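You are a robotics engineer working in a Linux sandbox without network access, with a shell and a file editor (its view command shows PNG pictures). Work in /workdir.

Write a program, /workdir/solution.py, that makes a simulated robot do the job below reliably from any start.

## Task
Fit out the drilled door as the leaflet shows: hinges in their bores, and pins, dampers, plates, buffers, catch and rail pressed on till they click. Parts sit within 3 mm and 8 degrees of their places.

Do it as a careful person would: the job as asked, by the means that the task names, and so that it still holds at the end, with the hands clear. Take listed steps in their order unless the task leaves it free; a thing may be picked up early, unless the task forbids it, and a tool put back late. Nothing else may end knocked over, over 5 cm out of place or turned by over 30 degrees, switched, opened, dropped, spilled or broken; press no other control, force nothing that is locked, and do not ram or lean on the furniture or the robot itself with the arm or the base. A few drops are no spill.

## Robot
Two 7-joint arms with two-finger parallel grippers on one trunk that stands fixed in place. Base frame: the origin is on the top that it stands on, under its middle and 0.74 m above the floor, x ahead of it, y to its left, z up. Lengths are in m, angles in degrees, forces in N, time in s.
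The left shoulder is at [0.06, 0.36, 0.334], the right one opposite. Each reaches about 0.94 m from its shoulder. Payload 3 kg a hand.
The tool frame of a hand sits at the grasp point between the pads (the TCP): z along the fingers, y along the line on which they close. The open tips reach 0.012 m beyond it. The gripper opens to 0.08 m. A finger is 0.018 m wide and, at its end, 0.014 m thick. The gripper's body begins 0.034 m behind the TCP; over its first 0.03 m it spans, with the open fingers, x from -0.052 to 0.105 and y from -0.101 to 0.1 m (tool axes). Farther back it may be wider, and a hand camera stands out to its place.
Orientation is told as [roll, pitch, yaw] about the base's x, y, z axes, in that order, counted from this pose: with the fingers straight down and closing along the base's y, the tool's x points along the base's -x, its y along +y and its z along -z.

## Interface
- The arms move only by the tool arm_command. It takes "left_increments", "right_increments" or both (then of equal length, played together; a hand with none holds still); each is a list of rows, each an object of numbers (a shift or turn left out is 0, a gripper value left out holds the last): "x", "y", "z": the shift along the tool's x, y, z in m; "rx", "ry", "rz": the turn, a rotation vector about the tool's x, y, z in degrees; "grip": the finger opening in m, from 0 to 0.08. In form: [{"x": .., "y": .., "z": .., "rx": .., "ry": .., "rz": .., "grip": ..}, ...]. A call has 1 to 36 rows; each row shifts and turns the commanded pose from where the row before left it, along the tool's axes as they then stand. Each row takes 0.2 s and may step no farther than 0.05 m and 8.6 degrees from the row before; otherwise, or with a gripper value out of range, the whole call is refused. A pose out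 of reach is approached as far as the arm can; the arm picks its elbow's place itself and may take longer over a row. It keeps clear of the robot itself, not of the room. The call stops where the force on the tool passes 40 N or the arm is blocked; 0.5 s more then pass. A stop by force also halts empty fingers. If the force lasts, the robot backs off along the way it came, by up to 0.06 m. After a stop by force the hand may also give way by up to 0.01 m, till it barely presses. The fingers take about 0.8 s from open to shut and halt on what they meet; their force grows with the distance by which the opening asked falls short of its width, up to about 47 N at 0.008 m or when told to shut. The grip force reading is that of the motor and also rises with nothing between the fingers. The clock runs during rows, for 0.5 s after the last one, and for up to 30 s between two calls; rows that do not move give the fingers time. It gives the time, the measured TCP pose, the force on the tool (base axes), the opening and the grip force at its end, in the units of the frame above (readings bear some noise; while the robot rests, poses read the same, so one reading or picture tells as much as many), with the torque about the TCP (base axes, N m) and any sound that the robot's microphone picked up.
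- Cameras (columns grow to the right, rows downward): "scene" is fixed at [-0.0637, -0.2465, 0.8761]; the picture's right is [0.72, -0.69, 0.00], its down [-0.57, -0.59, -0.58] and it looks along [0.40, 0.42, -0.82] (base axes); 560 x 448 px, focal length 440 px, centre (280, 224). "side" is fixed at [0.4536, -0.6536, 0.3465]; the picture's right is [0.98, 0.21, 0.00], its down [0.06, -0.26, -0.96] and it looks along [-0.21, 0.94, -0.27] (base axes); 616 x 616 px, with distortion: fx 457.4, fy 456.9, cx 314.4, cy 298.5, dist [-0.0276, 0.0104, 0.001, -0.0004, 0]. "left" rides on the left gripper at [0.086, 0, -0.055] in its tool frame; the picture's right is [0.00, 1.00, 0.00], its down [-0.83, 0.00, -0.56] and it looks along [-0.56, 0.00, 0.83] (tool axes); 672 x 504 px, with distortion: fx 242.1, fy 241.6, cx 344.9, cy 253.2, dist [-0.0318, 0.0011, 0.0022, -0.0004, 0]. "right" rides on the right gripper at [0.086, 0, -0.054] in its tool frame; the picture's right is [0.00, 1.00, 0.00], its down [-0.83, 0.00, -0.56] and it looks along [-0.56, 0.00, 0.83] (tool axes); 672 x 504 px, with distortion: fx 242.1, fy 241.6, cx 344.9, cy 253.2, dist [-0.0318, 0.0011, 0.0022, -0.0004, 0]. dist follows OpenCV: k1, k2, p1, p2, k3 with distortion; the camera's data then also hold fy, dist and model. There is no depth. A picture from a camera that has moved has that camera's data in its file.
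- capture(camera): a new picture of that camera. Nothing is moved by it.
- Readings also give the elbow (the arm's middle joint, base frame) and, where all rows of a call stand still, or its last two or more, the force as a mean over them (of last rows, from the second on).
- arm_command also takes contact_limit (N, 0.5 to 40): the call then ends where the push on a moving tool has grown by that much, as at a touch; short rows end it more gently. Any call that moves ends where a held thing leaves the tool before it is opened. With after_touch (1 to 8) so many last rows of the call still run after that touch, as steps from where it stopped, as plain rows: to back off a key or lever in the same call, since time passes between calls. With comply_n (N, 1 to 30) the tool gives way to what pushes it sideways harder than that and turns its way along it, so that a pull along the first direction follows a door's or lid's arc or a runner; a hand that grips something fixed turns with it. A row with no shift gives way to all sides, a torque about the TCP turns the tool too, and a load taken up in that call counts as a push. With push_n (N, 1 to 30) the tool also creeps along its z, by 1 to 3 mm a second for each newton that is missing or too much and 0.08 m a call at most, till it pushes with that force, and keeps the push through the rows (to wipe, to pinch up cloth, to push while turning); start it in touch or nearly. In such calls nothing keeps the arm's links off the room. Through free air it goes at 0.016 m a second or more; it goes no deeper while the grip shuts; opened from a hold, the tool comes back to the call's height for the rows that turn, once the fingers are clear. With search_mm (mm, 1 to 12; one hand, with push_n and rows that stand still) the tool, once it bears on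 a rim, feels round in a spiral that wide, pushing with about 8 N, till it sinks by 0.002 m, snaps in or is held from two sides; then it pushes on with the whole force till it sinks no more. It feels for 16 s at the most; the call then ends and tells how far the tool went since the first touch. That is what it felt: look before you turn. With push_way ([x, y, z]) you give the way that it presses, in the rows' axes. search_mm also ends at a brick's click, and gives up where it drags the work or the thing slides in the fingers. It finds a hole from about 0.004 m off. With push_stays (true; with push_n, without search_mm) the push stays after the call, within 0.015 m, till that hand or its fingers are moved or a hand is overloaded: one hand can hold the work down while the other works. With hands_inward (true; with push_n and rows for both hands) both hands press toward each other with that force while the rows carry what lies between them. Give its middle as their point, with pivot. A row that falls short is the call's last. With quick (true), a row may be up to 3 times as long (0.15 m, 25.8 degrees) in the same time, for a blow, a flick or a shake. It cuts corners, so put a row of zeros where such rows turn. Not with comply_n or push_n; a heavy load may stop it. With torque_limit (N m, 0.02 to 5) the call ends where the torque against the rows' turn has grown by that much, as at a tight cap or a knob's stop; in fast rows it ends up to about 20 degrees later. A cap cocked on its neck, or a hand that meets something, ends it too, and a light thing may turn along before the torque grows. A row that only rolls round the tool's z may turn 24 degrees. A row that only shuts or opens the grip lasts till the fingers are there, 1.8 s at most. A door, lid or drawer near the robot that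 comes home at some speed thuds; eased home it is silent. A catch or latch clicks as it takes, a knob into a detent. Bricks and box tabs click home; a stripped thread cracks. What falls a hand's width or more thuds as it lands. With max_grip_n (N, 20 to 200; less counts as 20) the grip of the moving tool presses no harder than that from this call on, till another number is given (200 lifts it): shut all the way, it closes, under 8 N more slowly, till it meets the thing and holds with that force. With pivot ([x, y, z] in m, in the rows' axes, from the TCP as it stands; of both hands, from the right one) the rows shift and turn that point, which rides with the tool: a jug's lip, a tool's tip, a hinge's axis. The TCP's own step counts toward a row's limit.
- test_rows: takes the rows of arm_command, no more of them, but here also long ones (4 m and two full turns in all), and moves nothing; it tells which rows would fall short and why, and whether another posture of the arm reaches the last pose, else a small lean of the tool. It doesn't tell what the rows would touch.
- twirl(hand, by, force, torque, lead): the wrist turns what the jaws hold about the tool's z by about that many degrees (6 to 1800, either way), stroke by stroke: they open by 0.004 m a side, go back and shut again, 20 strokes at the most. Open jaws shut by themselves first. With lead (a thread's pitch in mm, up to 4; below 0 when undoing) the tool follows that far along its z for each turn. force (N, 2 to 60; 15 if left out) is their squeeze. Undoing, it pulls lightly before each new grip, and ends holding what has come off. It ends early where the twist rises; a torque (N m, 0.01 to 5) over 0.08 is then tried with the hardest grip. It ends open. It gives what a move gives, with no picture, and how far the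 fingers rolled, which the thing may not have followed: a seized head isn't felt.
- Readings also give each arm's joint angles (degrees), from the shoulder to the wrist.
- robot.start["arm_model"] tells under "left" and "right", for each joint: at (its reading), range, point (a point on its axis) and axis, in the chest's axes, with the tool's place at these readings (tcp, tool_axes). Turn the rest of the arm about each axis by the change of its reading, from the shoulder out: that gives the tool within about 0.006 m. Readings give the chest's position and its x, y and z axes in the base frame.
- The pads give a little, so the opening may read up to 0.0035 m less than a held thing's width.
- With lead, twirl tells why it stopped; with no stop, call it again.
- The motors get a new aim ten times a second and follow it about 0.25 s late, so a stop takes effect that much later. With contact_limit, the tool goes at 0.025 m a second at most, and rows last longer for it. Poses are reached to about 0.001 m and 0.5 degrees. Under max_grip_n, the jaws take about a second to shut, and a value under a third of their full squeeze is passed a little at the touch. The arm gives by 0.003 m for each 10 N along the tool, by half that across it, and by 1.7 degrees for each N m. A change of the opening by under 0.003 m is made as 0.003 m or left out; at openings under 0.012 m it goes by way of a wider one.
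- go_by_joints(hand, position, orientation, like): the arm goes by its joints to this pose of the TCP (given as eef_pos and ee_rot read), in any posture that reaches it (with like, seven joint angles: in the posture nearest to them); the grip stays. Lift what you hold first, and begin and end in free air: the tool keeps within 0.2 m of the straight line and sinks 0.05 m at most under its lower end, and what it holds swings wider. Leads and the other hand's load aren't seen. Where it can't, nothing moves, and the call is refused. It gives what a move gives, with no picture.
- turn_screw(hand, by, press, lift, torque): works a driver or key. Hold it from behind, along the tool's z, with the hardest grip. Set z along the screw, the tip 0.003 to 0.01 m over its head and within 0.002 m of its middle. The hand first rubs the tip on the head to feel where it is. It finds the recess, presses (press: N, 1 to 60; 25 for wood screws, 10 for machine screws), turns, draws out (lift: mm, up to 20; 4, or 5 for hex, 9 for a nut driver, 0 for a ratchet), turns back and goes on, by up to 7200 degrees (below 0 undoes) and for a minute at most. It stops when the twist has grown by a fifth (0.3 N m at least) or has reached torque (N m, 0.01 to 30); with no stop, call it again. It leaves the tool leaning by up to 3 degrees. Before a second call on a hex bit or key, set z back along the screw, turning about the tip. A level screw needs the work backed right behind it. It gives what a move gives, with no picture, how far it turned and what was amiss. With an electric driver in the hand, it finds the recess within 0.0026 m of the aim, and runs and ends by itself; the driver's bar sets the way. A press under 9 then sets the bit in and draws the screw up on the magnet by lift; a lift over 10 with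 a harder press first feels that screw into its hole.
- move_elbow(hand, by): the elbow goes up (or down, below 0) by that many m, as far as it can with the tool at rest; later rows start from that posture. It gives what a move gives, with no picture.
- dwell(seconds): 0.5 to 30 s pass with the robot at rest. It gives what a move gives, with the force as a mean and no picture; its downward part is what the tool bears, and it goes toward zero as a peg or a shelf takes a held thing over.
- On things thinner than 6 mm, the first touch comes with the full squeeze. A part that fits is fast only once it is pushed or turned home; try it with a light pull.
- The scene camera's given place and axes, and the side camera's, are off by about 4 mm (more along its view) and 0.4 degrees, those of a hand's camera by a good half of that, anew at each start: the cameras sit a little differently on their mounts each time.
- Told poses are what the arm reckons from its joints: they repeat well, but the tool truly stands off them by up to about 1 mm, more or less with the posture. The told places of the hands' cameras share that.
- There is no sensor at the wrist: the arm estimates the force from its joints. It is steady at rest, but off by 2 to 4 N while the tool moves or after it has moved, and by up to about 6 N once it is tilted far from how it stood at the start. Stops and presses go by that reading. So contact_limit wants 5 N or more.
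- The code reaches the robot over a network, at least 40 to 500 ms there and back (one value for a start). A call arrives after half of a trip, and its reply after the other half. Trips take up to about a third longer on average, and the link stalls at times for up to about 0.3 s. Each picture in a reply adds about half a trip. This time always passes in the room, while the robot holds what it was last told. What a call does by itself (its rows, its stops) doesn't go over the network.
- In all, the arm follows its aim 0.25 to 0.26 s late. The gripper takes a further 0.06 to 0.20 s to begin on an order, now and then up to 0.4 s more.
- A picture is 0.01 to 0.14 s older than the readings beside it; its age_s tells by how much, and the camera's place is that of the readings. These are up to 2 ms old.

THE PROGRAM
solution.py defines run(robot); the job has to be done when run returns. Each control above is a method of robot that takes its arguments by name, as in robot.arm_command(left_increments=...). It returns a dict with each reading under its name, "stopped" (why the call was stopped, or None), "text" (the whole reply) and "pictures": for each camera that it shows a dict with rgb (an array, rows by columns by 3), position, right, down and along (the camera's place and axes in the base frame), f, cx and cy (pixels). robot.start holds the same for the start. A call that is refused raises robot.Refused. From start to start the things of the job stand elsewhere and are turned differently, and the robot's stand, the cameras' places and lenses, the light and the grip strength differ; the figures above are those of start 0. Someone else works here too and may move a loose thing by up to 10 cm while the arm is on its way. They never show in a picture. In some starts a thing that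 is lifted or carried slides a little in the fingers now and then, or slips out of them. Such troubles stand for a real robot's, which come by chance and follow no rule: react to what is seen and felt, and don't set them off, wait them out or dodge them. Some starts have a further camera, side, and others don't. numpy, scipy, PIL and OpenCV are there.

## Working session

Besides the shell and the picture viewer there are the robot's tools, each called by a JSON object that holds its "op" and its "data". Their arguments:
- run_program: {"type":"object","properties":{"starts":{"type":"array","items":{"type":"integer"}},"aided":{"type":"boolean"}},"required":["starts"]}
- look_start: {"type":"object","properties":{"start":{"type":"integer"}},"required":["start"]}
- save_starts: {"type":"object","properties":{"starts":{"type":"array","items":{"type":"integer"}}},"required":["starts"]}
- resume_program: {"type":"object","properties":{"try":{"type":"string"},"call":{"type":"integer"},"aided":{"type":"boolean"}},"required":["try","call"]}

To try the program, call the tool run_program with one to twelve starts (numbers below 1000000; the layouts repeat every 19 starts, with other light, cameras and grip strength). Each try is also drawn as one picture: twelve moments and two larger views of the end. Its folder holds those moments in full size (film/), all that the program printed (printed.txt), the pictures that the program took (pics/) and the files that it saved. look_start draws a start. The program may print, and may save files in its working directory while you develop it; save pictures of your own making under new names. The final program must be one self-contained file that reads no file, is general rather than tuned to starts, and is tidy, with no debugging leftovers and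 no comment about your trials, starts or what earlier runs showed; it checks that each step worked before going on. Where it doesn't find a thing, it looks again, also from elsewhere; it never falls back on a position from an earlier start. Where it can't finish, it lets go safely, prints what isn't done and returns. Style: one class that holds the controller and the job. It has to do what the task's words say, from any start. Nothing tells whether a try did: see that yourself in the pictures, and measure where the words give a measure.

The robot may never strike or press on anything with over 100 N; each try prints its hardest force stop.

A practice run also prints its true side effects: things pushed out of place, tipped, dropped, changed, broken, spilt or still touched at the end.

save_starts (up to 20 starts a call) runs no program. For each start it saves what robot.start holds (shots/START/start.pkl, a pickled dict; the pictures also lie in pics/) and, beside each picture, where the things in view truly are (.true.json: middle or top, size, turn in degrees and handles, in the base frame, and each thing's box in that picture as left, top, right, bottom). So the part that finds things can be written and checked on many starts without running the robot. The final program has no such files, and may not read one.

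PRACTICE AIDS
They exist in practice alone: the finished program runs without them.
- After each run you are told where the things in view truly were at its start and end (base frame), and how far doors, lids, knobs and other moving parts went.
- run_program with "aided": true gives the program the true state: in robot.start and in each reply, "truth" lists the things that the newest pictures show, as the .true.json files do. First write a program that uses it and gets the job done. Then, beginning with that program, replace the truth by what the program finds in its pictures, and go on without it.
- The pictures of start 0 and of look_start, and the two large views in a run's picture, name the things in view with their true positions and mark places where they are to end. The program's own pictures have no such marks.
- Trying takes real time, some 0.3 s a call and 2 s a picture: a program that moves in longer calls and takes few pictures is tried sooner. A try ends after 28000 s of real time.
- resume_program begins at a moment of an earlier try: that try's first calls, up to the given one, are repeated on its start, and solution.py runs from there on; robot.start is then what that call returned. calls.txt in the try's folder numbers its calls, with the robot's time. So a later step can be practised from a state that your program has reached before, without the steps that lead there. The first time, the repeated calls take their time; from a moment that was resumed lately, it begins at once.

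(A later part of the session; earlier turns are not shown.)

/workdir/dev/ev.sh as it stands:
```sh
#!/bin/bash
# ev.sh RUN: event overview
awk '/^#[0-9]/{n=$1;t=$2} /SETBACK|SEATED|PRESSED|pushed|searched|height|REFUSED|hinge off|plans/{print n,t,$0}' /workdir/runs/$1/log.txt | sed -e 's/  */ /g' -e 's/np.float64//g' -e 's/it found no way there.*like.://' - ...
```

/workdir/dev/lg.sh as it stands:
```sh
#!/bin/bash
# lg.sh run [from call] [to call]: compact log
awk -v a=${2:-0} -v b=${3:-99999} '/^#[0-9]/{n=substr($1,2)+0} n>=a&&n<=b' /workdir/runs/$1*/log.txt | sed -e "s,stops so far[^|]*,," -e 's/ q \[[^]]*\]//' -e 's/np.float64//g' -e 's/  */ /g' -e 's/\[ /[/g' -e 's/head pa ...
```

View /workdir/runs/024_start35/film.png

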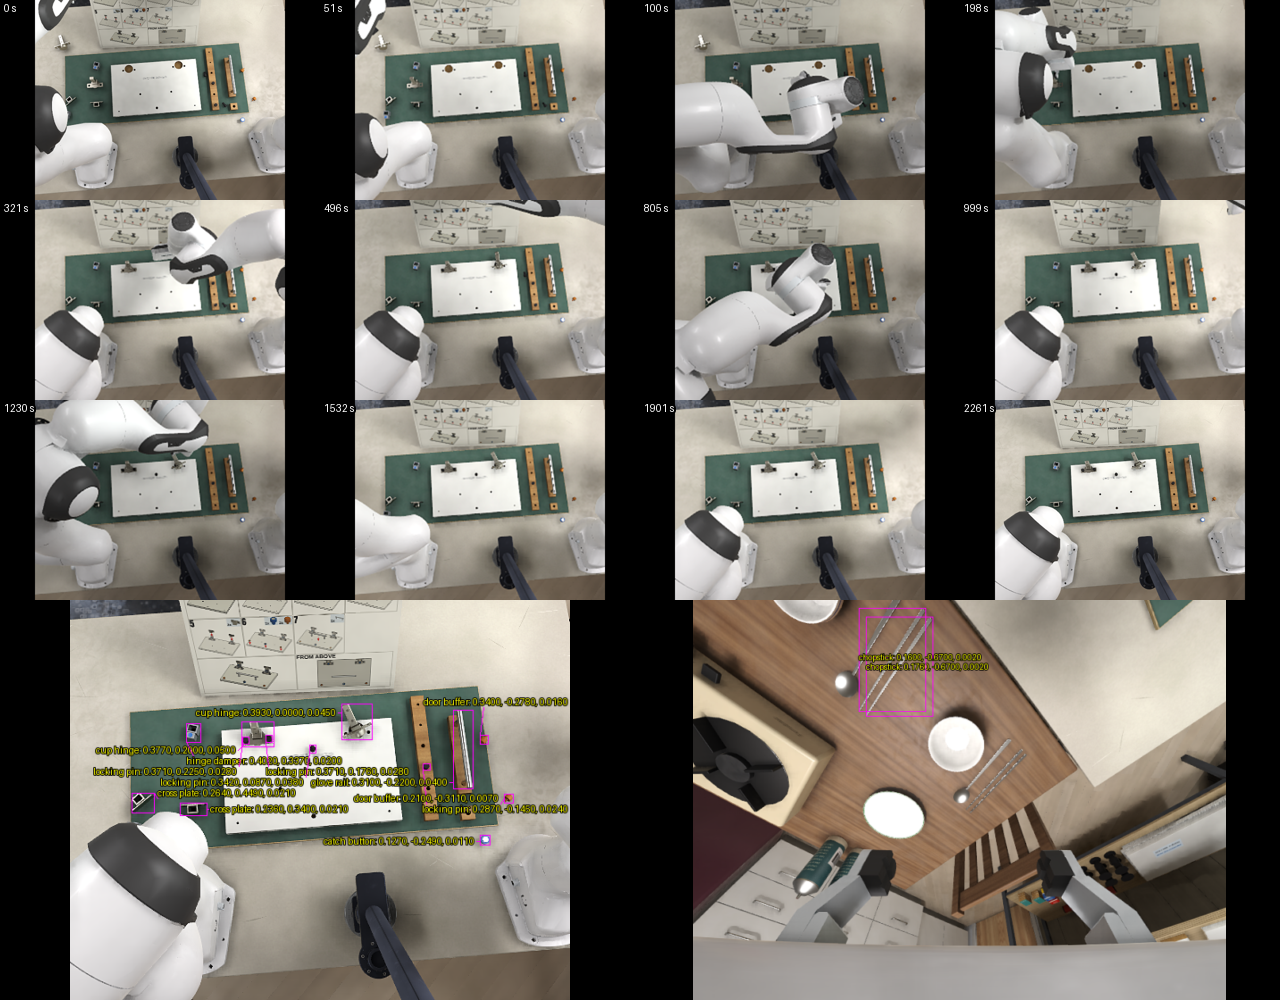

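```bash
cd /workdir/dev; W=210 ./lg.sh 024_start35 100 160 | grep -v " J err"
```

```text
#100 t220 L [0. 0. -35.] x3 -> [406.3 200. 107.7] [-0.9 30.5 -0.1] F [0.5 -0.2 -0.5] gap 23.9 
 view 31 fill_seats/insert/sight_door
 refit door [0.1 0.3 -0.1] [-0. -0. 0.] 604.79 661.28
 TRUTH hinge [378. 200. 50.] yaw -89.0 tilt 1 mine-true [0.2 -0.1 0.1] my tilt 0 yaw -90
 SEATED hinge True
 CHECKPOINT 101
#102 t221 L [3.7 -0.1 -6.3] x1 -> [405.9 199.9 114.7] [-0.9 30.5 -0.1] F [1.4 0.6 0.3] gap 23.9 
#103 t223 L [0 0 0] x1 [80.0] -> [406. 199.9 114.5] [-0.9 30.5 -0.1] F [1.4 0.6 0.3] gap 79.9 
 view 32 fetch/inspect/examine/close_views
 view 33 fetch/inspect/examine/close_views
 view 34 fetch/inspect/examine/close_views
 inspect hinge [(158, 'hinge', (-0.0)), (153, 'hinge', (-0.0)), (5, 'plate', (-0.0)), (5, 'plate', (0.0))] [529.7 484.5 15.8]
 TRUTH hinge [528. 485. 16.] yaw -74.0 tilt 92 mine-true [1.7 -0.5 -0.2] my tilt 92 yaw -254
 plans hinge [('l', 'M', 18.3), ('l', 'P', 8.5), ('l', 'P', 8.7)]
#112 t239 L [0 0 0] x1 [23.0] -> [535.5 470.5 123.1] [-2.4 -23.8 -175.8] F [1.5 0.9 0.4] gap 23.4 
#115 t247 L [-1.8 -0.1 54.1] x4 -> [530.3 484.7 50.6] [-0.3 2.1 15.9] F [0.2 0.2 0.2] gap 23.4 
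 view 35 fill_seats/fetch/take/approach
 refit hinge [-0.1 0.1 0.5] [-0. -0.1 -0.1] 180.01 412.76
#117 t248 L [0.1 0.2 20.8] x2 -> [529.1 484.7 29.4] [0.3 2. 15.3] F [0.7 0.5 0.8] gap 23.4 
#118 t251 L [-0.3 -0.3 13.6] x7 {cl: 6} -> [529. 484.5 16. ] [-0.4 1.8 15.8] F [1. 0.1 0.8] gap 23.4 
 reached [-0. 0.1 -0.2] [0.3 -0.1 -0.2]
#119 t252 L [0 0 0] x1 [0.0] -> [528.9 484.6 16.1] [-0.4 1.8 15.8] F [1. 0.2 0.4] gap 15.3 
#120 t254 L [0.9 -0.2 -30. ] x6 -> [528.3 484.8 45.7] [-0.4 1.8 15.8] F [1.3 0.9 -0.5] gap 15.3 
 CHECKPOINT 120
 view 36 fill_seats/hand_over/sight_load
 load hinge 1 [103.6 118.7 -33.9] [1.4 0.4 -0. ] 0 [1. 0.4 -0.1] [0.3 0.1 0.1]
#122 t256 L [2. -0.4 -62.3] x4 -> [528. 484.1 108.4] [-0.2 2.1 15.8] F [0.9 -0.4 -1.4] gap 15.3 
 view 37 hand_over/sight_load_across/close_views
 view 38 hand_over/sight_load_across/close_views
 load hinge 2 [59.5 55.5 -63.1] [0. 0. 0.] -6 [0.7 -0.1 -4.3] [-4.1 -2.9 0.1]
#131 t273 R [0 0 0] x1 [23.0] -> [364.2 -216.4 267.3] [1.9 34.8 -57.6] F [2.8 -3.3 -0.6] gap 22.9 
 view 39 fill_seats/hand_over/take/approach
 refit hinge [-0.5 -0.5 0. ] [0.1 0.2 1.4] 46.74 99.1
#136 t280 R [-0. 1.3 20.9] x2 -> [367.8 -159.3 241.8] [-27.3 50.5 -76.8] F [1.5 -0.8 -1.3] gap 22.9 
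#137 t282 R [-0.1 -0.3 13.5] x7 {cl: 6} -> [360. -152.5 234.5] [-27.1 50.1 -76.4] F [3.6 -1.8 -0.4] gap 22.9 
 reached [-0.1 -0.1 -1. ] [-0.1 -0.3 -0. ]
#138 t284 R [0 0 0] x1 [0.0] -> [360.2 -152.5 234.5] [-27. 50.1 -76.3] F [3.9 -1.4 -0.2] gap 15.3 
#139 t285 L [0 0 0] x1 [22.8] -> [336.4 -127.9 222.6] [-20. -30. -45.] F [-0.7 -0.5 0.4] gap 22.3 
#140 t287 L [0. 0. -35.] x3 -> [333.7 -107.3 250.2] [-19.8 -30.1 -44.9] F [0.3 -0.3 -0.3] gap 22.3 
 CHECKPOINT 140
 SETBACK no free way for the left arm
 CHECKPOINT 140
#141 t290 L [-15.1 -5.1 -55.2] x3 -> [333.6 -87.7 305.2] [-19.8 -30.2 -44.9] F [-0.7 -0.4 1. ] gap 22.3 
 view 40 fill_seats/insert/hold_over/sight_load
 load hinge 1 [157.3 152.1 -60.7] [1.5 -0. 0. ] 0 [1.6 -0.5 -0.7] [-0.2 -0.7 0.6]
 TRUTH hinge [377. -10. 125.] yaw -91.0 tilt 1 mine-true [1.2 -0.4 0.3] my tilt 1 yaw -90
#147 t301 R [0.4 0.2 49.3] x4 -> [386.6 -10.3 111.9] [-0.2 0.6 -0.4] F [3.4 -2.6 0. ] gap 15.3 
 view 41 fill_seats/insert/hold_over/sight_door
 refit door [-0.3 -1.3 -0.9] [-0. -0. 0.7] 396.75 450.07
 refit hinge [0.5 0.2 -0.5] [0.1 -0.5 0.1] 260.18 557.37
 TRUTH hinge [377. -10. 76.] yaw -91.0 tilt 2 mine-true [1.3 -0.6 0. ] my tilt 0 yaw -90
#149 t302 R [-0.3 0.1 9.8] x1 -> [386.7 -10.2 102. ] [0.3 1. -0.4] F [3.2 -1.7 0.8] gap 15.3 
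#150 t304 R [-0.6 -0.4 18.9] x10 {cl: 8} -> [386.8 -9.6 96.1] [0.3 1. -0.3] F [2.6 -2.3 0.2] gap 15.3 row 7 (right hand): TOUCH
 height 11.0 of 12
#151 t321 R [0 0 0] x3 {'push_n': 12, 'search_mm': 4, 'push_way': [-0.02, -0.01, 1.0]} -> [390.4 -4.4 90.1] [-0.4 1.4 3.8] F [2.1 -1. -1.9] gap 15.5 the right tool went since the first touch: [0.0028, 0.0047, -
 searched 5.06 [3. 4.5]
#152 t323 R [0. 0. 0.] x8 {'push_n': 12, 'push_way': [-0.02, 0.01, 1.0]} -> [393.3 -4.7 88.3] [-0.3 1.5 3.7] F [5.6 -5.7 13. ] gap 15.5 
#153 t326 R [-0.5 -0.7 -0. ] x8 {'push_n': 12, 'push_way': [-0.03, 0.01, 1.0]} -> [394.5 -5.4 87.2] [-0.3 1.4 3.7] F [5. -5.6 12. ] gap 15.5 
#154 t328 R [-0.4 -0.7 -0. ] x8 {'push_n': 12, 'push_way': [-0.02, 0.01, 1.0]} -> [394.9 -5.8 86.8] [-0.1 1.3 3.6] F [4.5 -4.1 12. ] gap 15.5 
 pushed 1.74 [7.6 3.6] 0
#155 t330 R [0 0 0] x1 [23.0] -> [395. -5.8 86.7] [-0.1 1.3 3.6] F [-0.1 -0.7 -1.2] gap 23.6 
#156 t331 R [-0. -0. -35.] x3 -> [391.4 -6.4 115.1] [-0.1 1.3 3.6] F [-0.4 -1.8 -1.9] gap 23.6 
 view 42 fill_seats/insert/sight_door
 refit door [-0.5 0.4 0.1] [-0. -0. -0.1] 389.64 425.36
 TRUTH hinge [393. -8. 43.] yaw -86.0 tilt 66 mine-true [-15.3 -2.2 6.4] my tilt 0 yaw -90
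 SEATED hinge True
 CHECKPOINT 157
#160 t338 L [0 0 0] x1 [80.0] -> [335.1 635.7 381.3] [-0.1 0.1 45. ] F [1.3 -0.3 0. ] gap 79.7 
```

```bash
cd /workdir/dev; W=210 ./lg.sh 024_start35 360 410 | grep -v " J err" | head -70
```

```text
#361 t701 R [-1.4 -0.2 47.4] x4 -> [370.1 20.1 71.5] [0.3 1.4 104.7] F [0. -1.9 1.5] gap 10.4 
 view 78 fill_seats/insert/hold_over/sight_door
 refit door [-0.3 -1.5 -0.3] [0. -0. 0.6] 407.82 470.27
 refit pin [0. 0.2 -0. ] [0.4 0. 0. ] 41.35 73.39
 TRUTH pin [371. 14. 54.] yaw 76.0 tilt 1 mine-true [0.6 0.6 -0.4] my tilt 0 yaw -165
#363 t702 R [0.4 -0.2 9. ] x1 -> [370.1 19.8 63.3] [0.4 1.8 105.2] F [-0.3 0.6 2.1] gap 11.0 
#364 t703 R [0.3 -0.2 0.8] x1 -> [371.1 19.5 62.4] [0.4 1.8 105.6] F [-0.2 -1.3 1. ] gap 11.0 
#365 t704 R [-0.2 0.7 -0.1] x1 -> [370.2 19.8 62.5] [0.4 1.8 105.2] F [1.5 -0.9 -0.2] gap 11.0 
#366 t706 R [-0.3 -0.3 19.3] x10 {cl: 8} -> [370.4 20.2 61.6] [0.4 1.8 105.2] F [2.1 -1.6 0.6] gap 11.0 row 4 (right hand): TOUCH
 height 16.43 of 12.3
#367 t708 R [0. 0. 0.] x8 {'push_n': 14, 'push_way': [-0.03, -0.01, 1.0]} -> [370.5 20.7 61.1] [0.3 1.9 105.2] F [1.8 -3.2 13.3] gap 11.0 
#368 t725 R [0 0 0] x3 {'push_n': 12, 'search_mm': 4, 'push_way': [-0.03, -0.01, 1.0]} -> [370.7 17.8 56.7] [0.1 2. 105.2] F [1. -0.7 5.2] gap 11.0 the right tool went since the first touch: [0.0, -0.0031, -0.0
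 searched 11.55 [0.5 -1.8]
 pushed 11.55 [0.5 -1.8] 0
#369 t726 R [0.5 0. -14.7] x1 -> [370.1 15.6 68.3] [0.2 2.1 105.2] F [0.7 -3. -2.6] gap 11.0 
 SETBACK the pin does not go in
 CHECKPOINT 369
#370 t728 R [-14.3 9.4 -51.7] x3 -> [356.9 28.8 119.1] [0.2 2.2 105.3] F [0.4 -2.3 -1.6] gap 11.0 
 view 79 fill_seats/find_door
 view 80 fill_seats/find_door
 view 81 fill_seats/find_door
 refit door [0.2 0.2 -0. ] [0. -0. -0.1] 2550.88 3251.17
 hinge off by [-0.6 -1.7 0.8] [-3.4 0.7 30.1]
 CHECKPOINT 378
#380 t743 R [-1.5 -0.6 48. ] x4 -> [309.4 96.2 70.8] [0.3 1.7 164.6] F [1.7 -2.3 -1.4] gap 11.0 
#381 t747 R [-0.4 -0.1 19.6] x20 {cl: 5} -> [310.3 95.8 54.6] [0.4 1.7 165.2] F [0.7 -1.4 0.9] gap 11.0 row 20 (right hand): TOUCH
#382 t748 R [0. 0. -0.6] x1 -> [310.4 95.9 54.6] [0.3 1.7 165.2] F [0.8 -1.2 0.9] gap 11.0 
#383 t750 R [0 0 0] x1 [18.5] -> [309.2 95.8 55.2] [0.3 1.7 165.2] F [0.7 -1.3 0.7] gap 19.1 
#384 t752 R [0. 0. -35.] x3 -> [309.1 96.4 90.1] [0.3 1.7 165.1] F [-1.3 -2.5 -2. ] gap 19.1 
 CHECKPOINT 384
#385 t753 R [0.7 0.1 -24.9] x2 -> [308.9 96.5 114.7] [0.3 1.7 165.2] F [1.3 -1.8 -2.8] gap 19.1 
#386 t754 R [0 0 0] x1 [80.0] -> [309. 96.6 114.6] [0.3 1.7 165.2] F [1.3 -1.7 -2.8] gap 79.9 
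 view 82 fetch/inspect/examine/close_views
 view 83 fetch/inspect/examine/close_views
 view 84 fetch/inspect/examine/close_views
 inspect hinge [(-20, 'hinge', (-0.3)), (-23, 'pin', (-0.0)), (-24, 'damper', (-0.0)), (-25, 'plate', (-0.0))] [386.2 -4.7 17.8]
 SETBACK the hinge is not where it was
 CHECKPOINT 394
 view 85 fill_seats/look_round/survey
 view 86 fill_seats/look_round/survey
 view 87 fill_seats/look_round/survey
 view 88 fill_seats/look_round/survey
 refit board [0.1 0.4 -0. ] [0. -0. 0.] 7204.03 9729.59
 refit door [-0.4 0.2 0. ] [0. -0. 0.] 3404.61 5000.62
 refit leaflet [-0.6 0.2 0. ] [0. 0. 0.3] 1977.03 3987.81
 found pin [342.5 86.3 38.3] 50.43
 CHECKPOINT 402
#405 t791 L [0 0 0] x1 [80.0] -> [335.5 635.6 380.9] [-0.1 -0.1 45. ] F [1.2 1.2 -1. ] gap 79.9 
 view 89 fetch/survey_table/survey
 view 90 fetch/survey_table/survey
 view 91 fetch/survey_table/survey
```

```bash
cd /workdir/dev; cat > st2.py <<'E'
import glob,re,sys,collections
rows=collections.defaultdict(list)
for f in sorted(sum([glob.glob(f'/workdir/runs/{r}_*/log.txt') for r in sys.argv[1:]],[])):
    cur=None;name=None
    for l in open(f):
        l=re.sub(r' +',' ',l.strip()).replace('[ ','[')
        if l.startswith('TRUTH'): name=l.split()[1]
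        if l.startswith('load '): name=l.split()[1]
        if l.startswith('height '): cur=[f.split('/')[-2],l.split()[1]]
        elif cur and l.startswith(('searched','pushed')): cur.append(l)
        elif cur and l.startswith(('SEATED','SETBACK')): cur.append(l); rows[name].append(cur); cur=None
for n,R in rows.items():
    print('==',n,len(R),'heights',' '.join('%.0f'%float(r[1]) for r in R))
    for r in R:
        if any('searched' in x or 'SETBACK' in x for x in r) or n=='hinge' and float(r[1])>1.5: print('   ',*r,sep=' | ')
E
python3 st2.py 020 024
```

```text
== hinge 48 heights -1 1 -1 -0 0 1 -1 1 1 1 1 -0 -0 0 0 0 -1 -1 1 1 1 -0 1 0 0 0 0 0 0 11 1 1 1 -1 -1 -0 1 1 -0 0 -1 0 -0 -1 0 1 -0 1
    | 024_start35 | 11.0 | searched 5.06 [3. 4.5] | pushed 1.74 [7.6 3.6] 0 | SEATED hinge True
== pin 92 heights 6 7 5 7 11 5 10 12 9 9 8 6 9 6 7 7 9 8 8 8 9 8 8 9 7 6 9 10 7 9 10 5 10 7 9 6 11 12 7 9 9 7 8 11 6 8 7 6 6 6 7 9 9 7 9 16 10 9 6 5 6 10 8 6 6 10 10 5 6 6 6 12 9 7 6 7 10 6 4 6 6 9 6 5 8 3 5 6 8 10 9 9
    | 020_start24 | 10.15 | pushed 7.38 [0.4 -0.3] 0 | SETBACK the pin does not go in
    | 024_start35 | 16.43 | searched 11.55 [0.5 -1.8] | pushed 11.55 [0.5 -1.8] 0 | SETBACK the pin does not go in
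== damper 44 heights 2 2 7 2 45 28 46 2 -0 34 2 3 31 2 2 46 2 2 2 2 2 3 2 2 2 2 2 2 2 2 2 2 2 46 2 1 3 1 2 2 1 33 2 5
    | 020_start25 | 44.87 | searched 1.87 [-2.3 -2.1] | pushed 0.44 [-1.8 -1.9] 1 | SEATED damper True
    | 020_start26 | 46.33 | searched 1.44 [-1.4 2.9] | pushed 0.13 [-0.8 2.6] 1 | SEATED damper True
    | 020_start30 | 45.81 | searched 2.06 [-0.5 -3.9] | pushed 0.65 [-0.5 -3.8] 1 | SEATED damper True
    | 024_start40 | 45.53 | searched 2.13 [0.8 -1.5] | pushed 1.53 [1.5 -1.1] 0 | SEATED damper False
== plate 44 heights 1 3 2 2 2 2 2 3 2 26 2 3 1 1 1 1 2 2 2 2 2 2 2 2 1 11 2 0 2 27 3 1 2 25 1 1 2 23 3 1 2 24 1 2
    | 020_start27 | 26.18 | searched 0.67 [2.6 0.3] | pushed 0.67 [2.6 0.3] 1 | SEATED plate True
    | 024_start38 | 26.83 | searched 2.28 [3.7 -0.5] | pushed 0.98 [3.7 -0.5] 1 | SEATED plate True
    | 024_start40 | 25.39 | searched 1.04 [1.8 -0.5] | pushed -0.84 [4.7 -0.7] 1 | SEATED plate True
    | 024_start42 | 22.72 | searched 0.22 [0.6 1.7] | pushed 0.22 [0.6 1.7] 1 | SEATED plate True
    | 024_start61 | 24.49 | searched 1.63 [-4.6 2.6] | pushed 0.23 [-3.7 2.1] 1 | SEATED plate True
== buffer 42 heights 8 1 0 1 2 8 2 8 1 1 1 -1 0 1 1 1 10 1 1 0 1 2 10 2 10 2 1 8 1 1 1 2 1 3 2 2 9 9 2 1 -0 1
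    | 020_start31 | 9.96 | searched 2.07 [-0.2 -2.3] | pushed 0.87 [0.1 -2.2] 1 | SEATED buffer True
    | 024_start33 | 10.45 | searched 2.75 [-1. -4.2] | pushed 1.24 [-0.4 -4.2] 1 | SEATED buffer True
    | 024_start34 | 10.2 | searched 2.3 [0.5 -1.9] | pushed 0.9 [0.4 -1.8] 1 | SEATED buffer True
    | 024_start38 | 7.99 | searched -0.01 [-2. 1.2] | pushed -0.42 [-1.7 0.4] 0 | SEATED buffer False
    | 024_start60 | 8.72 | searched -0.27 [-0.1 0.6] | pushed -0.27 [-0.1 0.6] 1 | SEATED buffer True
    | 024_start60 | 9.1 | searched 0.29 [2. 0.6] | pushed -1.21 [1.3 0.5] 1 | SEATED buffer True
== catch 21 heights 1 2 2 2 1 3 2 2 13 11 2 13 2 11 2 2 1 2 2 2 1
    | 020_start31 | 12.63 | searched 1.86 [3.7 0.6] | pushed 0.17 [3.8 0.5] 1 | SEATED catch True
    | 024_start33 | 12.72 | searched 1.73 [1.3 -2.1] | pushed 0.53 [1.1 -2.2] 1 | SEATED catch True
== rail 26 heights 10 4 12 1 10 9 1 7 1 10 12 12 10 11 10 9 11 10 8 10 12 11 3 10 9 9
    | 020_start30 | 7.27 | searched 5.19 [1.5 -1.8] | pushed 5.19 [1.5 -1.8] 0 | SEATED rail False
    | 020_start32 | 9.69 | searched -2.29 [0.7 0.6] | pushed -3.97 [1. 1.8] 1 | SEATED rail True
    | 020_start37 | 12.32 | searched 1.92 [0.1 -0. ] | pushed -1.88 [0.1 -0.9] 1 | SEATED rail True
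    | 024_start33 | 12.09 | searched 0.5 [4.1 -3.6] | pushed -21.8 [4.7 -4.6] 0 | SEATED rail False
    | 024_start34 | 10.94 | searched 4.48 [0.5 -2.4] | pushed 4.48 [0.5 -2.4] 0 | SEATED rail False
    | 024_start38 | 9.6 | searched -0.53 [0.9 -2.1] | pushed -1.83 [0.9 -2. ] 1 | SEATED rail True
    | 024_start40 | 10.74 | searched 7.93 [0.8 -0.3] | pushed 7.93 [0.8 -0.3] 0 | SETBACK the rail does not go in
    | 024_start40 | 10.22 | searched 5.32 [-0.4 2.8] | pushed 5.32 [-0.4 2.8] 0 | SEATED rail False
    | 024_start41 | 7.78 | searched 1.73 [2.2 -1.7] | pushed 1.73 [2.4 -1.5] 0 | SEATED rail False
    | 024_start42 | 10.37 | searched -1.17 [-0.6 -1.2] | pushed -1.17 [-0.6 -1.2] 1 | SEATED rail True
    | 024_start60 | 11.5 | searched 6.21 [-0.1 4.1] | pushed 6.21 [-0.1 4.1] 0 | SETBACK the rail does not go in
    | 024_start60 | 11.43 | searched 8.13 [-1.5 3.7] | pushed 8.13 [-1.5 3.7] 0 | SETBACK the rail does not go in
    | 024_start61 | 10.24 | searched -0.48 [0.7 -2.3] | pushed -0.48 [0.7 -2.3] 1 | SEATED rail True
    | 024_start79 | 8.88 | searched 5.18 [0.5 3.7] | pushed 5.18 [0.5 3.7] 0 | SEATED rail False
```

```bash
cd /workdir/dev; W=230 ./ev.sh 024_start36 | sed -n '8,32p'; echo; W=230 ./ev.sh 024_start40 | tail -26 | head -14
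```

```text
#295 t534 PRESSED pin 4.54 0 False
#306 t552 SETBACK the pin does not click
#324 t584 PRESSED pin 0.38 1 False
 plan pin; plan pin;#397 t708 SETBACK the fingers do not close on the pin
 height 8.83 of 12.3; pushed 1.34 [ 0.8 -0.2] 1;#436 t770 SEATED pin True
 plan pin; plan pin; height 6.34 of 12.3; pushed -0.95 [-0.1 0.8] 1;#517 t906 SEATED pin True
 plan pin; plan pin; height 5.21 of 12.3; pushed -0.89 [ 0.2 -2.3] 1;#604 t1045 SEATED pin True
 plan damper; height 1.83 of 48; pushed 0.74 [0.2 0.1] 1;#637 t1100 SEATED damper True
 plan damper;#662 t1145 #- go_by_joints REFUSED [-118.335, -74.081, 71.07, 164.547, 62.798, 132.224, -55.0]}
 plan damper; height 1.53 of 48; pushed 0.32 [-0.4 -0.7] 1;#749 t1287 SEATED damper True
 plan plate;#778 t1337 #- go_by_joints REFUSED [53.731, -4.941, -45.808, 152.802, -120.722, 6.391, -59.467]}
#778 t1337 #- go_by_joints REFUSED [47.914, -26.199, -64.692, 159.063, -111.668, 18.186, -62.85]}
#778 t1337 #- go_by_joints REFUSED [60.039, -0.016, -52.26, 155.256, -105.306, -2.12, -67.467]}
#778 t1337 SETBACK no free way for the left arm
#779 t1339 #- go_by_joints REFUSED [41.106, -13.416, -43.793, 158.856, -104.306, 0.88, -77.4]}
 height 1.67 of 26; pushed 0.27 [ 1. -0.3] 1;#794 t1365 SEATED plate True
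 plan plate; plan plate; height 0.24 of 26; pushed -0.27 [ 1. -0.9] 0;#890 t1514 SEATED plate False
#901 t1531 PRESSED plate 0.31 0 False
#912 t1552 SETBACK the plate does not click
#918 t1562 SETBACK the plate is not where it was
#968 t1654 SETBACK no plate within reach
#1003 t1734 SETBACK no plate within reach
#1041 t1820 SETBACK no plate within reach
#1080 t1898 SETBACK no plate within reach
#1117 t1981 SETBACK no plate within reach

#855 t1744 #- go_by_joints REFUSED [-41.827, -28.703, 71.464, 157.344, 109.783, 23.143, -66.7]}
#856 t1747 #- go_by_joints REFUSED [25.693, 3.777, 20.045, 155.976, 51.139, 4.56, -106.8]}
#856 t1747 SETBACK no free way for the right arm
#857 t1749 #- go_by_joints REFUSED [-15.705, 8.857, 51.435, 146.24, 88.633, -9.285, -136.0]}
 height 2.22 of 12; pushed 0.62 [0.3 0.2] 1;#869 t1774 SEATED catch True
 plan rail; height 10.74 of 11; searched 7.93 [ 0.8 -0.3]; pushed 7.93 [ 0.8 -0.3] 0;#908 t1868 SETBACK the rail does not go in
#924 t1898 SETBACK the rail is not seen between the fingers
 height 10.22 of 11; searched 5.32 [-0.4 2.8]; pushed 5.32 [-0.4 2.8] 0;#953 t1971 SEATED rail False
#961 t1984 PRESSED rail -6.59 0 True
#961 t1984 SETBACK the rail does not click
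 plan rail;#993 t2064 SETBACK no place to look from
#994 t2067 SETBACK no free way for the right arm
#995 t2071 SETBACK no free way for the right arm
#996 t2074 SETBACK no free way for the right arm
```

```bash
cd /workdir/dev; W=200 ./lg.sh 024_start40 870 1000 | grep -v " J err" | grep -v CHECKPOINT | grep -v "close_views\|survey"
```

```text
#871 t1776 R [-0.3 0.4 -44.5] x3 -> [201.1 -4.1 115. ] [0.5 -0.4 -134.7] F [-0.8 -1.9 -0.7] gap 23.4 
#872 t1778 R [0 0 0] x1 [80.0] -> [201.1 -4.1 115. ] [0.5 -0.4 -134.7] F [-0.2 -1.2 -1.2] gap 80.1 
 inspect rail [(100, 'rail', (1.0)), (-6, 'rail', (-1.0))] [311. -318.8 39.9]
 TRUTH rail [310. -320. 40.] yaw 0.0 tilt 0 mine-true [1. 1.2 -0.1] my tilt 0 yaw 0
 plans rail [('l', 'F', 4.4), ('l', 'M', 19.5), ('r', 'F', 4.0), ('r', 'M', 19.1)]
#880 t1793 R [0 0 0] x1 [19.0] -> [390.7 -307.2 113.5] [-7.8 -10.1 -77.3] F [0.6 -2. 1.1] gap 19.2 
#883 t1803 R [11. -3.2 10.4] x2 -> [331.3 -318.9 92.5] [0.1 -30. 179.9] F [-1.6 -4.1 2.2] gap 19.2 
 view 176 fill_seats/fetch/take/approach
 refit rail [0.2 -0.3 -0.4] [-0.1 -0.2 0.2] 55.05 187.85
#885 t1805 R [-0.9 0.1 21.6] x2 -> [319.1 -318.3 74.3] [0. -29.9 180. ] F [0.9 -3.8 0.4] gap 19.2 
#886 t1806 R [0.6 0.7 -0.3] x1 -> [320.2 -319.9 74.4] [0. -29.9 -179.5] F [0.1 -3.3 0.1] gap 19.2 
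#887 t1808 R [-0.3 -0.9 0.3] x1 -> [320.1 -318.8 74.5] [0.5 -29.6 179.8] F [0.3 -1.1 0.4] gap 19.2 
#888 t1810 R [-0.2 0.2 14.4] x8 {cl: 6} -> [312.3 -318.7 61.4] [-0.1 -29.7 -179.4] F [-1.4 -1.9 1.1] gap 19.2 
 reached [-0.1 -0.4 0.9] [0. 0.1 -0.4]
#889 t1811 R [0 0 0] x1 [0.0] -> [312.5 -318.7 61.6] [-0.2 -29.7 -179.5] F [-1.4 -1.3 2.7] gap 10.9 
#890 t1814 R [-14.9 -0.1 -26.1] x7 -> [312.4 -318.7 91.1] [-0.1 -29.6 -179.4] F [-0.1 -2.5 0.1] gap 10.9 
#891 t1816 R [-8.6 0.1 -51. ] x3 -> [330.6 -319.3 139.3] [-0.1 -29.6 -179.4] F [1.4 -3.5 0.2] gap 10.9 
#894 t1822 L [0 0 0] x1 [80.0] -> [336.2 634.5 381.4] [-0.1 0.1 45. ] F [-0.6 0.7 -0.3] gap 80.1 
 load rail 1 [81.2 76.5 -58.1] [0. -1.3 0.8] 0 [0.4 -0.7 -0.3] [0.8 -1.9 0.2]
 TRUTH rail [267. -5. 117.] yaw 90.0 tilt 6 mine-true [-2.4 -0.2 -0.1] my tilt 2 yaw -270
#901 t1841 R [26.3 1.5 42.6] x4 -> [265.5 -2.1 89.2] [-1.7 -30.6 -89.2] F [0.4 -1.3 -0.5] gap 10.9 
 view 178 fill_seats/insert/hold_over/sight_door
 refit door [0.3 -0.1 -0.5] [0. -0. 0.] 274.46 340.01
 TRUTH rail [267. -5. 67.] yaw 90.0 tilt 4 mine-true [-2.5 0.3 0.1] my tilt 0 yaw -270
#903 t1843 R [5.2 0.9 8.2] x1 -> [266. -2. 78.9] [-2.3 -31.1 -88.9] F [2.3 -3.1 -1. ] gap 10.9 
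#904 t1845 R [9.4 0.9 14.7] x9 {cl: 8} -> [266.8 -1.1 74.2] [-2.3 -30.8 -88.8] F [0.1 -2.5 2.9] gap 10.9 row 5 (right hand): TOUCH
 height 10.74 of 11
#905 t1848 R [0. 0. 0.] x8 {'push_n': 14, 'push_way': [0.51, 0.03, 0.86]} -> [266.9 -1.1 74.2] [-2.4 -30.8 -88.8] F [-1.4 -7.3 12.5] gap 10.9 
#906 t1850 R [-0.6 -0.2 0.4] x8 {'push_n': 14, 'push_way': [0.51, 0.04, 0.86]} -> [266.9 -1.1 74.2] [-2.3 -30.8 -88.8] F [-1.3 -5.4 14.8] gap 10.9 
#907 t1867 R [0 0 0] x3 {'push_n': 12, 'search_mm': 4, 'push_way': [0.51, 0.03, 0.86]} -> [267. -2.2 71.4] [-2. -30.7 -92. ] F [3.5 -4.1 8.9] gap 10.9 the right tool went since the first touch: [0.000
 searched 7.93 [0.8 -0.3]
 pushed 7.93 [0.8 -0.3] 0
#908 t1868 R [-8.7 -0.5 -14.7] x2 -> [265.7 -2.8 86.5] [-2. -30.7 -91.5] F [-0.1 -2.2 0.1] gap 10.9 
 SETBACK the rail does not go in
#909 t1870 R [-27.1 -1.6 -45.7] x3 -> [266.5 -2.2 139.6] [-2.6 -31. -91.1] F [1.5 -2.6 -0.8] gap 10.9 
 view 179 fill_seats/find_door
 view 180 fill_seats/find_door
 view 181 fill_seats/find_door
 refit door [-0.1 0.6 0. ] [0. -0. -0.] 2255.6 2902.73
 load rail 2 [25.7 26.4 -37.7] [-0.1 2.1 10.6] 6 [2.5 -1.6 7.6] [-4. -2.9 1.3]
 SETBACK the rail is not seen between the fingers
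 load rail 2 [89.1 76.4 -100. ] [1.4 -1.3 0.8] 0 [1. -0.5 1.9] [1.1 0.7 -1.1]
 TRUTH rail [323. -32. 162.] yaw -167.0 tilt 73 mine-true [-1.5 -3.2 -4.2] my tilt 62 yaw -205
#944 t1940 R [26.5 2.8 43.2] x4 -> [266.1 -1. 86.6] [-4. -30.8 -87.7] F [0.3 -2. 0.7] gap 10.9 
 view 186 fill_seats/insert/hold_over/sight_door
 refit door [0.3 -0.6 -0. ] [-0. -0. 0.1] 287.6 341.95
 TRUTH rail [270. -4. 67.] yaw 90.0 tilt 13 mine-true [-5.1 0.6 -0.7] my tilt 0 yaw 90
#946 t1942 R [3.6 0.7 8.2] x1 -> [265.9 -2.9 78.1] [-4. -30.8 -87.2] F [0.2 -1.2 -0.2] gap 10.9 
#947 t1943 R [0.9 0.4 -0.1] x1 -> [266. -1.7 78. ] [-4. -30.8 -87.2] F [0.2 -2. 1.1] gap 10.9 
#948 t1945 R [9.1 1.3 15.9] x10 {cl: 8} -> [266.2 -1.6 71.9] [-4. -30.7 -87.2] F [1. -2.4 2.6] gap 10.9 row 5 (right hand): TOUCH
 height 10.22 of 11
#949 t1947 R [0. 0. 0.] x8 {'push_n': 14, 'push_way': [0.51, 0.06, 0.86]} -> [266.2 -1.4 71.9] [-3.8 -30.7 -87.2] F [-1.5 -7. 14.8] gap 10.9 
#950 t1950 R [-0.6 -0.4 0.4] x8 {'push_n': 14, 'push_way': [0.51, 0.06, 0.86]} -> [266.2 -1.4 71.9] [-3.8 -30.7 -87.3] F [-1.1 -4.1 13.4] gap 10.9 
#951 t1967 R [0 0 0] x3 {'push_n': 12, 'search_mm': 4, 'push_way': [0.51, 0.06, 0.86]} -> [266.2 0.4 67. ] [-4.4 -30.4 -87.8] F [-4.8 -1.9 8.2] gap 11.2 the right tool went since the first touch: [0.0
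 searched 5.32 [-0.4 2.8]
 pushed 5.32 [-0.4 2.8] 0
#952 t1969 R [0 0 0] x1 [18.7] -> [266.6 0. 67. ] [-4.4 -30.3 -87.8] F [-0.4 -2.2 0.3] gap 18.2 
#953 t1971 R [0. 0. -35.] x3 -> [269.6 16.8 95.4] [-4.4 -30.3 -87.8] F [0.7 -2. -0.3] gap 18.2 
 view 187 fill_seats/insert/sight_door
 refit door [0.2 -0.8 0.1] [0. -0. 0.1] 411.94 458.9
 TRUTH rail [280. -3. 33.] yaw 90.0 tilt 90 mine-true [-14.6 -2.3 8.4] my tilt 0 yaw -90
 SEATED rail False
#955 t1973 R [0 0 0] x1 [0.0] -> [269.5 16.6 95. ] [-4.4 -30.3 -87.8] F [0.7 -2. -0.2] gap 0.0 
#956 t1975 R [-23.2 -4.6 -1.7] x6 -> [265.4 -5.2 104. ] [0.2 -0.3 -89.8] F [-0.5 -3. 1.1] gap 0.0 
 view 188 fill_seats/press/sight_door
 refit door [-0.2 0.9 0.1] [0. 0. -0.2] 456.82 494.11
#958 t1977 R [1. -0.3 11. ] x1 -> [264.5 -4.1 93.5] [0.2 0. -89.8] F [-0.3 -4.5 1.8] gap 0.0 
#959 t1978 R [-0.2 0.7 0.5] x1 -> [265.7 -4.5 93.2] [0.2 0. -89.8] F [-0.7 -2.1 2. ] gap 0.0 
#960 t1981 R [0.3 -0.6 20.2] x11 {cl: 7} -> [264.3 -4.4 72.4] [-0.2 0. -90.2] F [-0.7 -2. 1.6] gap 0.0 
#961 t1984 R [-0. -0.1 -30. ] x2 -> [264.4 -3.2 103.8] [-0.2 -0.4 -90.3] F [0. -2. 0.] gap 0.0 
 PRESSED rail -6.59 0 True
 SETBACK the rail does not click
 refit board [-0.1 -0.1 -0. ] [-0. -0. 0.1] 4557.05 5675.84
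 refit door [-1.1 -0.3 -0. ] [0. -0. 0.2] 3037.06 3897.62
 refit leaflet [-0.7 1. 0. ] [0. 0. 0.4] 1139.97 2160.3
 found rail [310.7 -320.1 39.5] 0
 refit rail [-0. -0.1 0.1] [0. -0.2 -0. ] 16.19 230.36
 found rail [279.6 -2.6 31.8] 110.41
 inspect rail [(135, 'rail', (0.0)), (-68, 'rail', (-0.0))] [279. -3.2 32.8]
 TRUTH rail [280. -3. 33.] yaw 90.0 tilt 90 mine-true [-1. -0.2 -0.2] my tilt 90 yaw 78
 plans rail [('l', 'M', 18.5), ('l', 'P', 9.1), ('l', 'P', 8.8), ('l', 'P', 12.4), ('l', 'P', 11.7), ('r', 'M', 18.4), ('r', 'P', 9.6), ('r', 'P', 12.1), ('r', 'P', 9.2)]
#979 t2032 L [0 0 0] x1 [17.4] -> [317.5 25.4 104.9] [1.7 -5.5 -88.3] F [-0.5 -0.3 -1.5] gap 17.5 
#981 t2036 L [7.3 7.2 27.3] x2 -> [278.3 60.6 77.2] [0. 0.4 0.1] F [0.1 -1.2 0.1] gap 17.5 
 view 196 fill_seats/fetch/take/approach
 refit rail [0.8 -0.4 -0.2] [0. 0.2 0.3] 254.93 489.46
#983 t2039 L [-0.8 -0.3 22. ] x2 -> [278.8 60.8 54.7] [0. -0.1 0.2] F [-0.8 -0.3 0.7] gap 17.5 
#984 t2040 L [-0.2 -0.5 -0.5] x1 -> [279.7 60. 55.1] [0. 0.2 0.5] F [-1.2 -0.3 -0.4] gap 17.5 
#985 t2041 L [0.7 0.3 -0.1] x1 -> [278.7 60. 54.8] [0. 0.2 0.5] F [-1.8 -0.3 -0.4] gap 17.5 
#986 t2043 L [-0.3 0.3 13.6] x7 {cl: 6} -> [278.4 60.6 42. ] [0. 0.2 0. ] F [-0.1 -1.3 0.3] gap 17.5 
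 reached [0.6 0.3 -0.8] [0. 0. 0.3]
#987 t2045 L [0 0 0] x1 [0.0] -> [278.3 60.3 42.1] [0. 0.1 -0.1] F [0.4 -1.4 0.4] gap 9.8 
#988 t2047 L [0.1 0. -30. ] x7 -> [278.6 60. 71.4] [0. 0.2 -0.1] F [-0.1 0.1 -0.3] gap 9.8 
#989 t2049 L [-9.1 -9.2 -35.9] x2 -> [287.6 51. 108.4] [0. 0.2 0. ] F [-0.6 0. -1.2] gap 9.8 
#991 t2056 R [0 0 0] x1 [80.0] -> [336.1 -635.5 381.4] [0. -0.1 -45. ] F [-0.4 -3.3 0.4] gap 80.1 
#992 t2060 R [-0.1 0. -54. ] x3 -> [335.9 -635.7 436.2] [0. -0.2 -45. ] F [1.3 -3.1 -0.7] gap 80.1 
#993 t2064 R [-0. 0. -54.] x3 -> [335.8 -635.3 489.6] [0. -0.1 -45. ] F [-0.2 -2.4 1.2] gap 80.1 
 SETBACK no place to look from
#994 t2067 R [-0. 0. -54.] x3 -> [335.7 -635.1 543.6] [0. -0.1 -45. ] F [-0.8 -1.5 0.2] gap 80.1 
 SETBACK no free way for the right arm
#995 t2071 R [-0. 0. -54.] x3 -> [335.6 -634.7 597.6] [0. -0.1 -45. ] F [0.5 -2.1 -0.5] gap 80.1 
 SETBACK no free way for the right arm
#996 t2074 R [-0. 0. -54.] x3 -> [335.5 -635.4 651.5] [0. -0.1 -45. ] F [2. -4. 1.5] gap 80.1 
 SETBACK no free way for the right arm
#997 t2075 R [-0. 0. -54.] x3 -> [336.1 -635.8 705. ] [0. -0.1 -45. ] F [0.2 -2. 1.7] gap 80.1 
 SETBACK no free way for the right arm
#998 t2077 R [19.6 -0. -54. ] x3 -> [322. -621.3 759. ] [0. -0.3 -45. ] F [-0.2 -3.7 0.4] gap 80.1 
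 SETBACK no free way for the right arm
#999 t2080 R [13.9 -14.1 -55.5] x3 -> [297.5 -620.6 813.6] [4.3 -12.3 -37.8] F [-1.7 -2.3 1.1] gap 80.1 
 SETBACK no free way for the right arm
#1000 t2082 R [-10.5 -17.6 -53.2] x3 -> [284.8 -633.3 867.8] [-7.9 -21.8 -28. ] F [1.8 -2.1 0.3] gap 80.1 
 SETBACK no free way for the right arm
```

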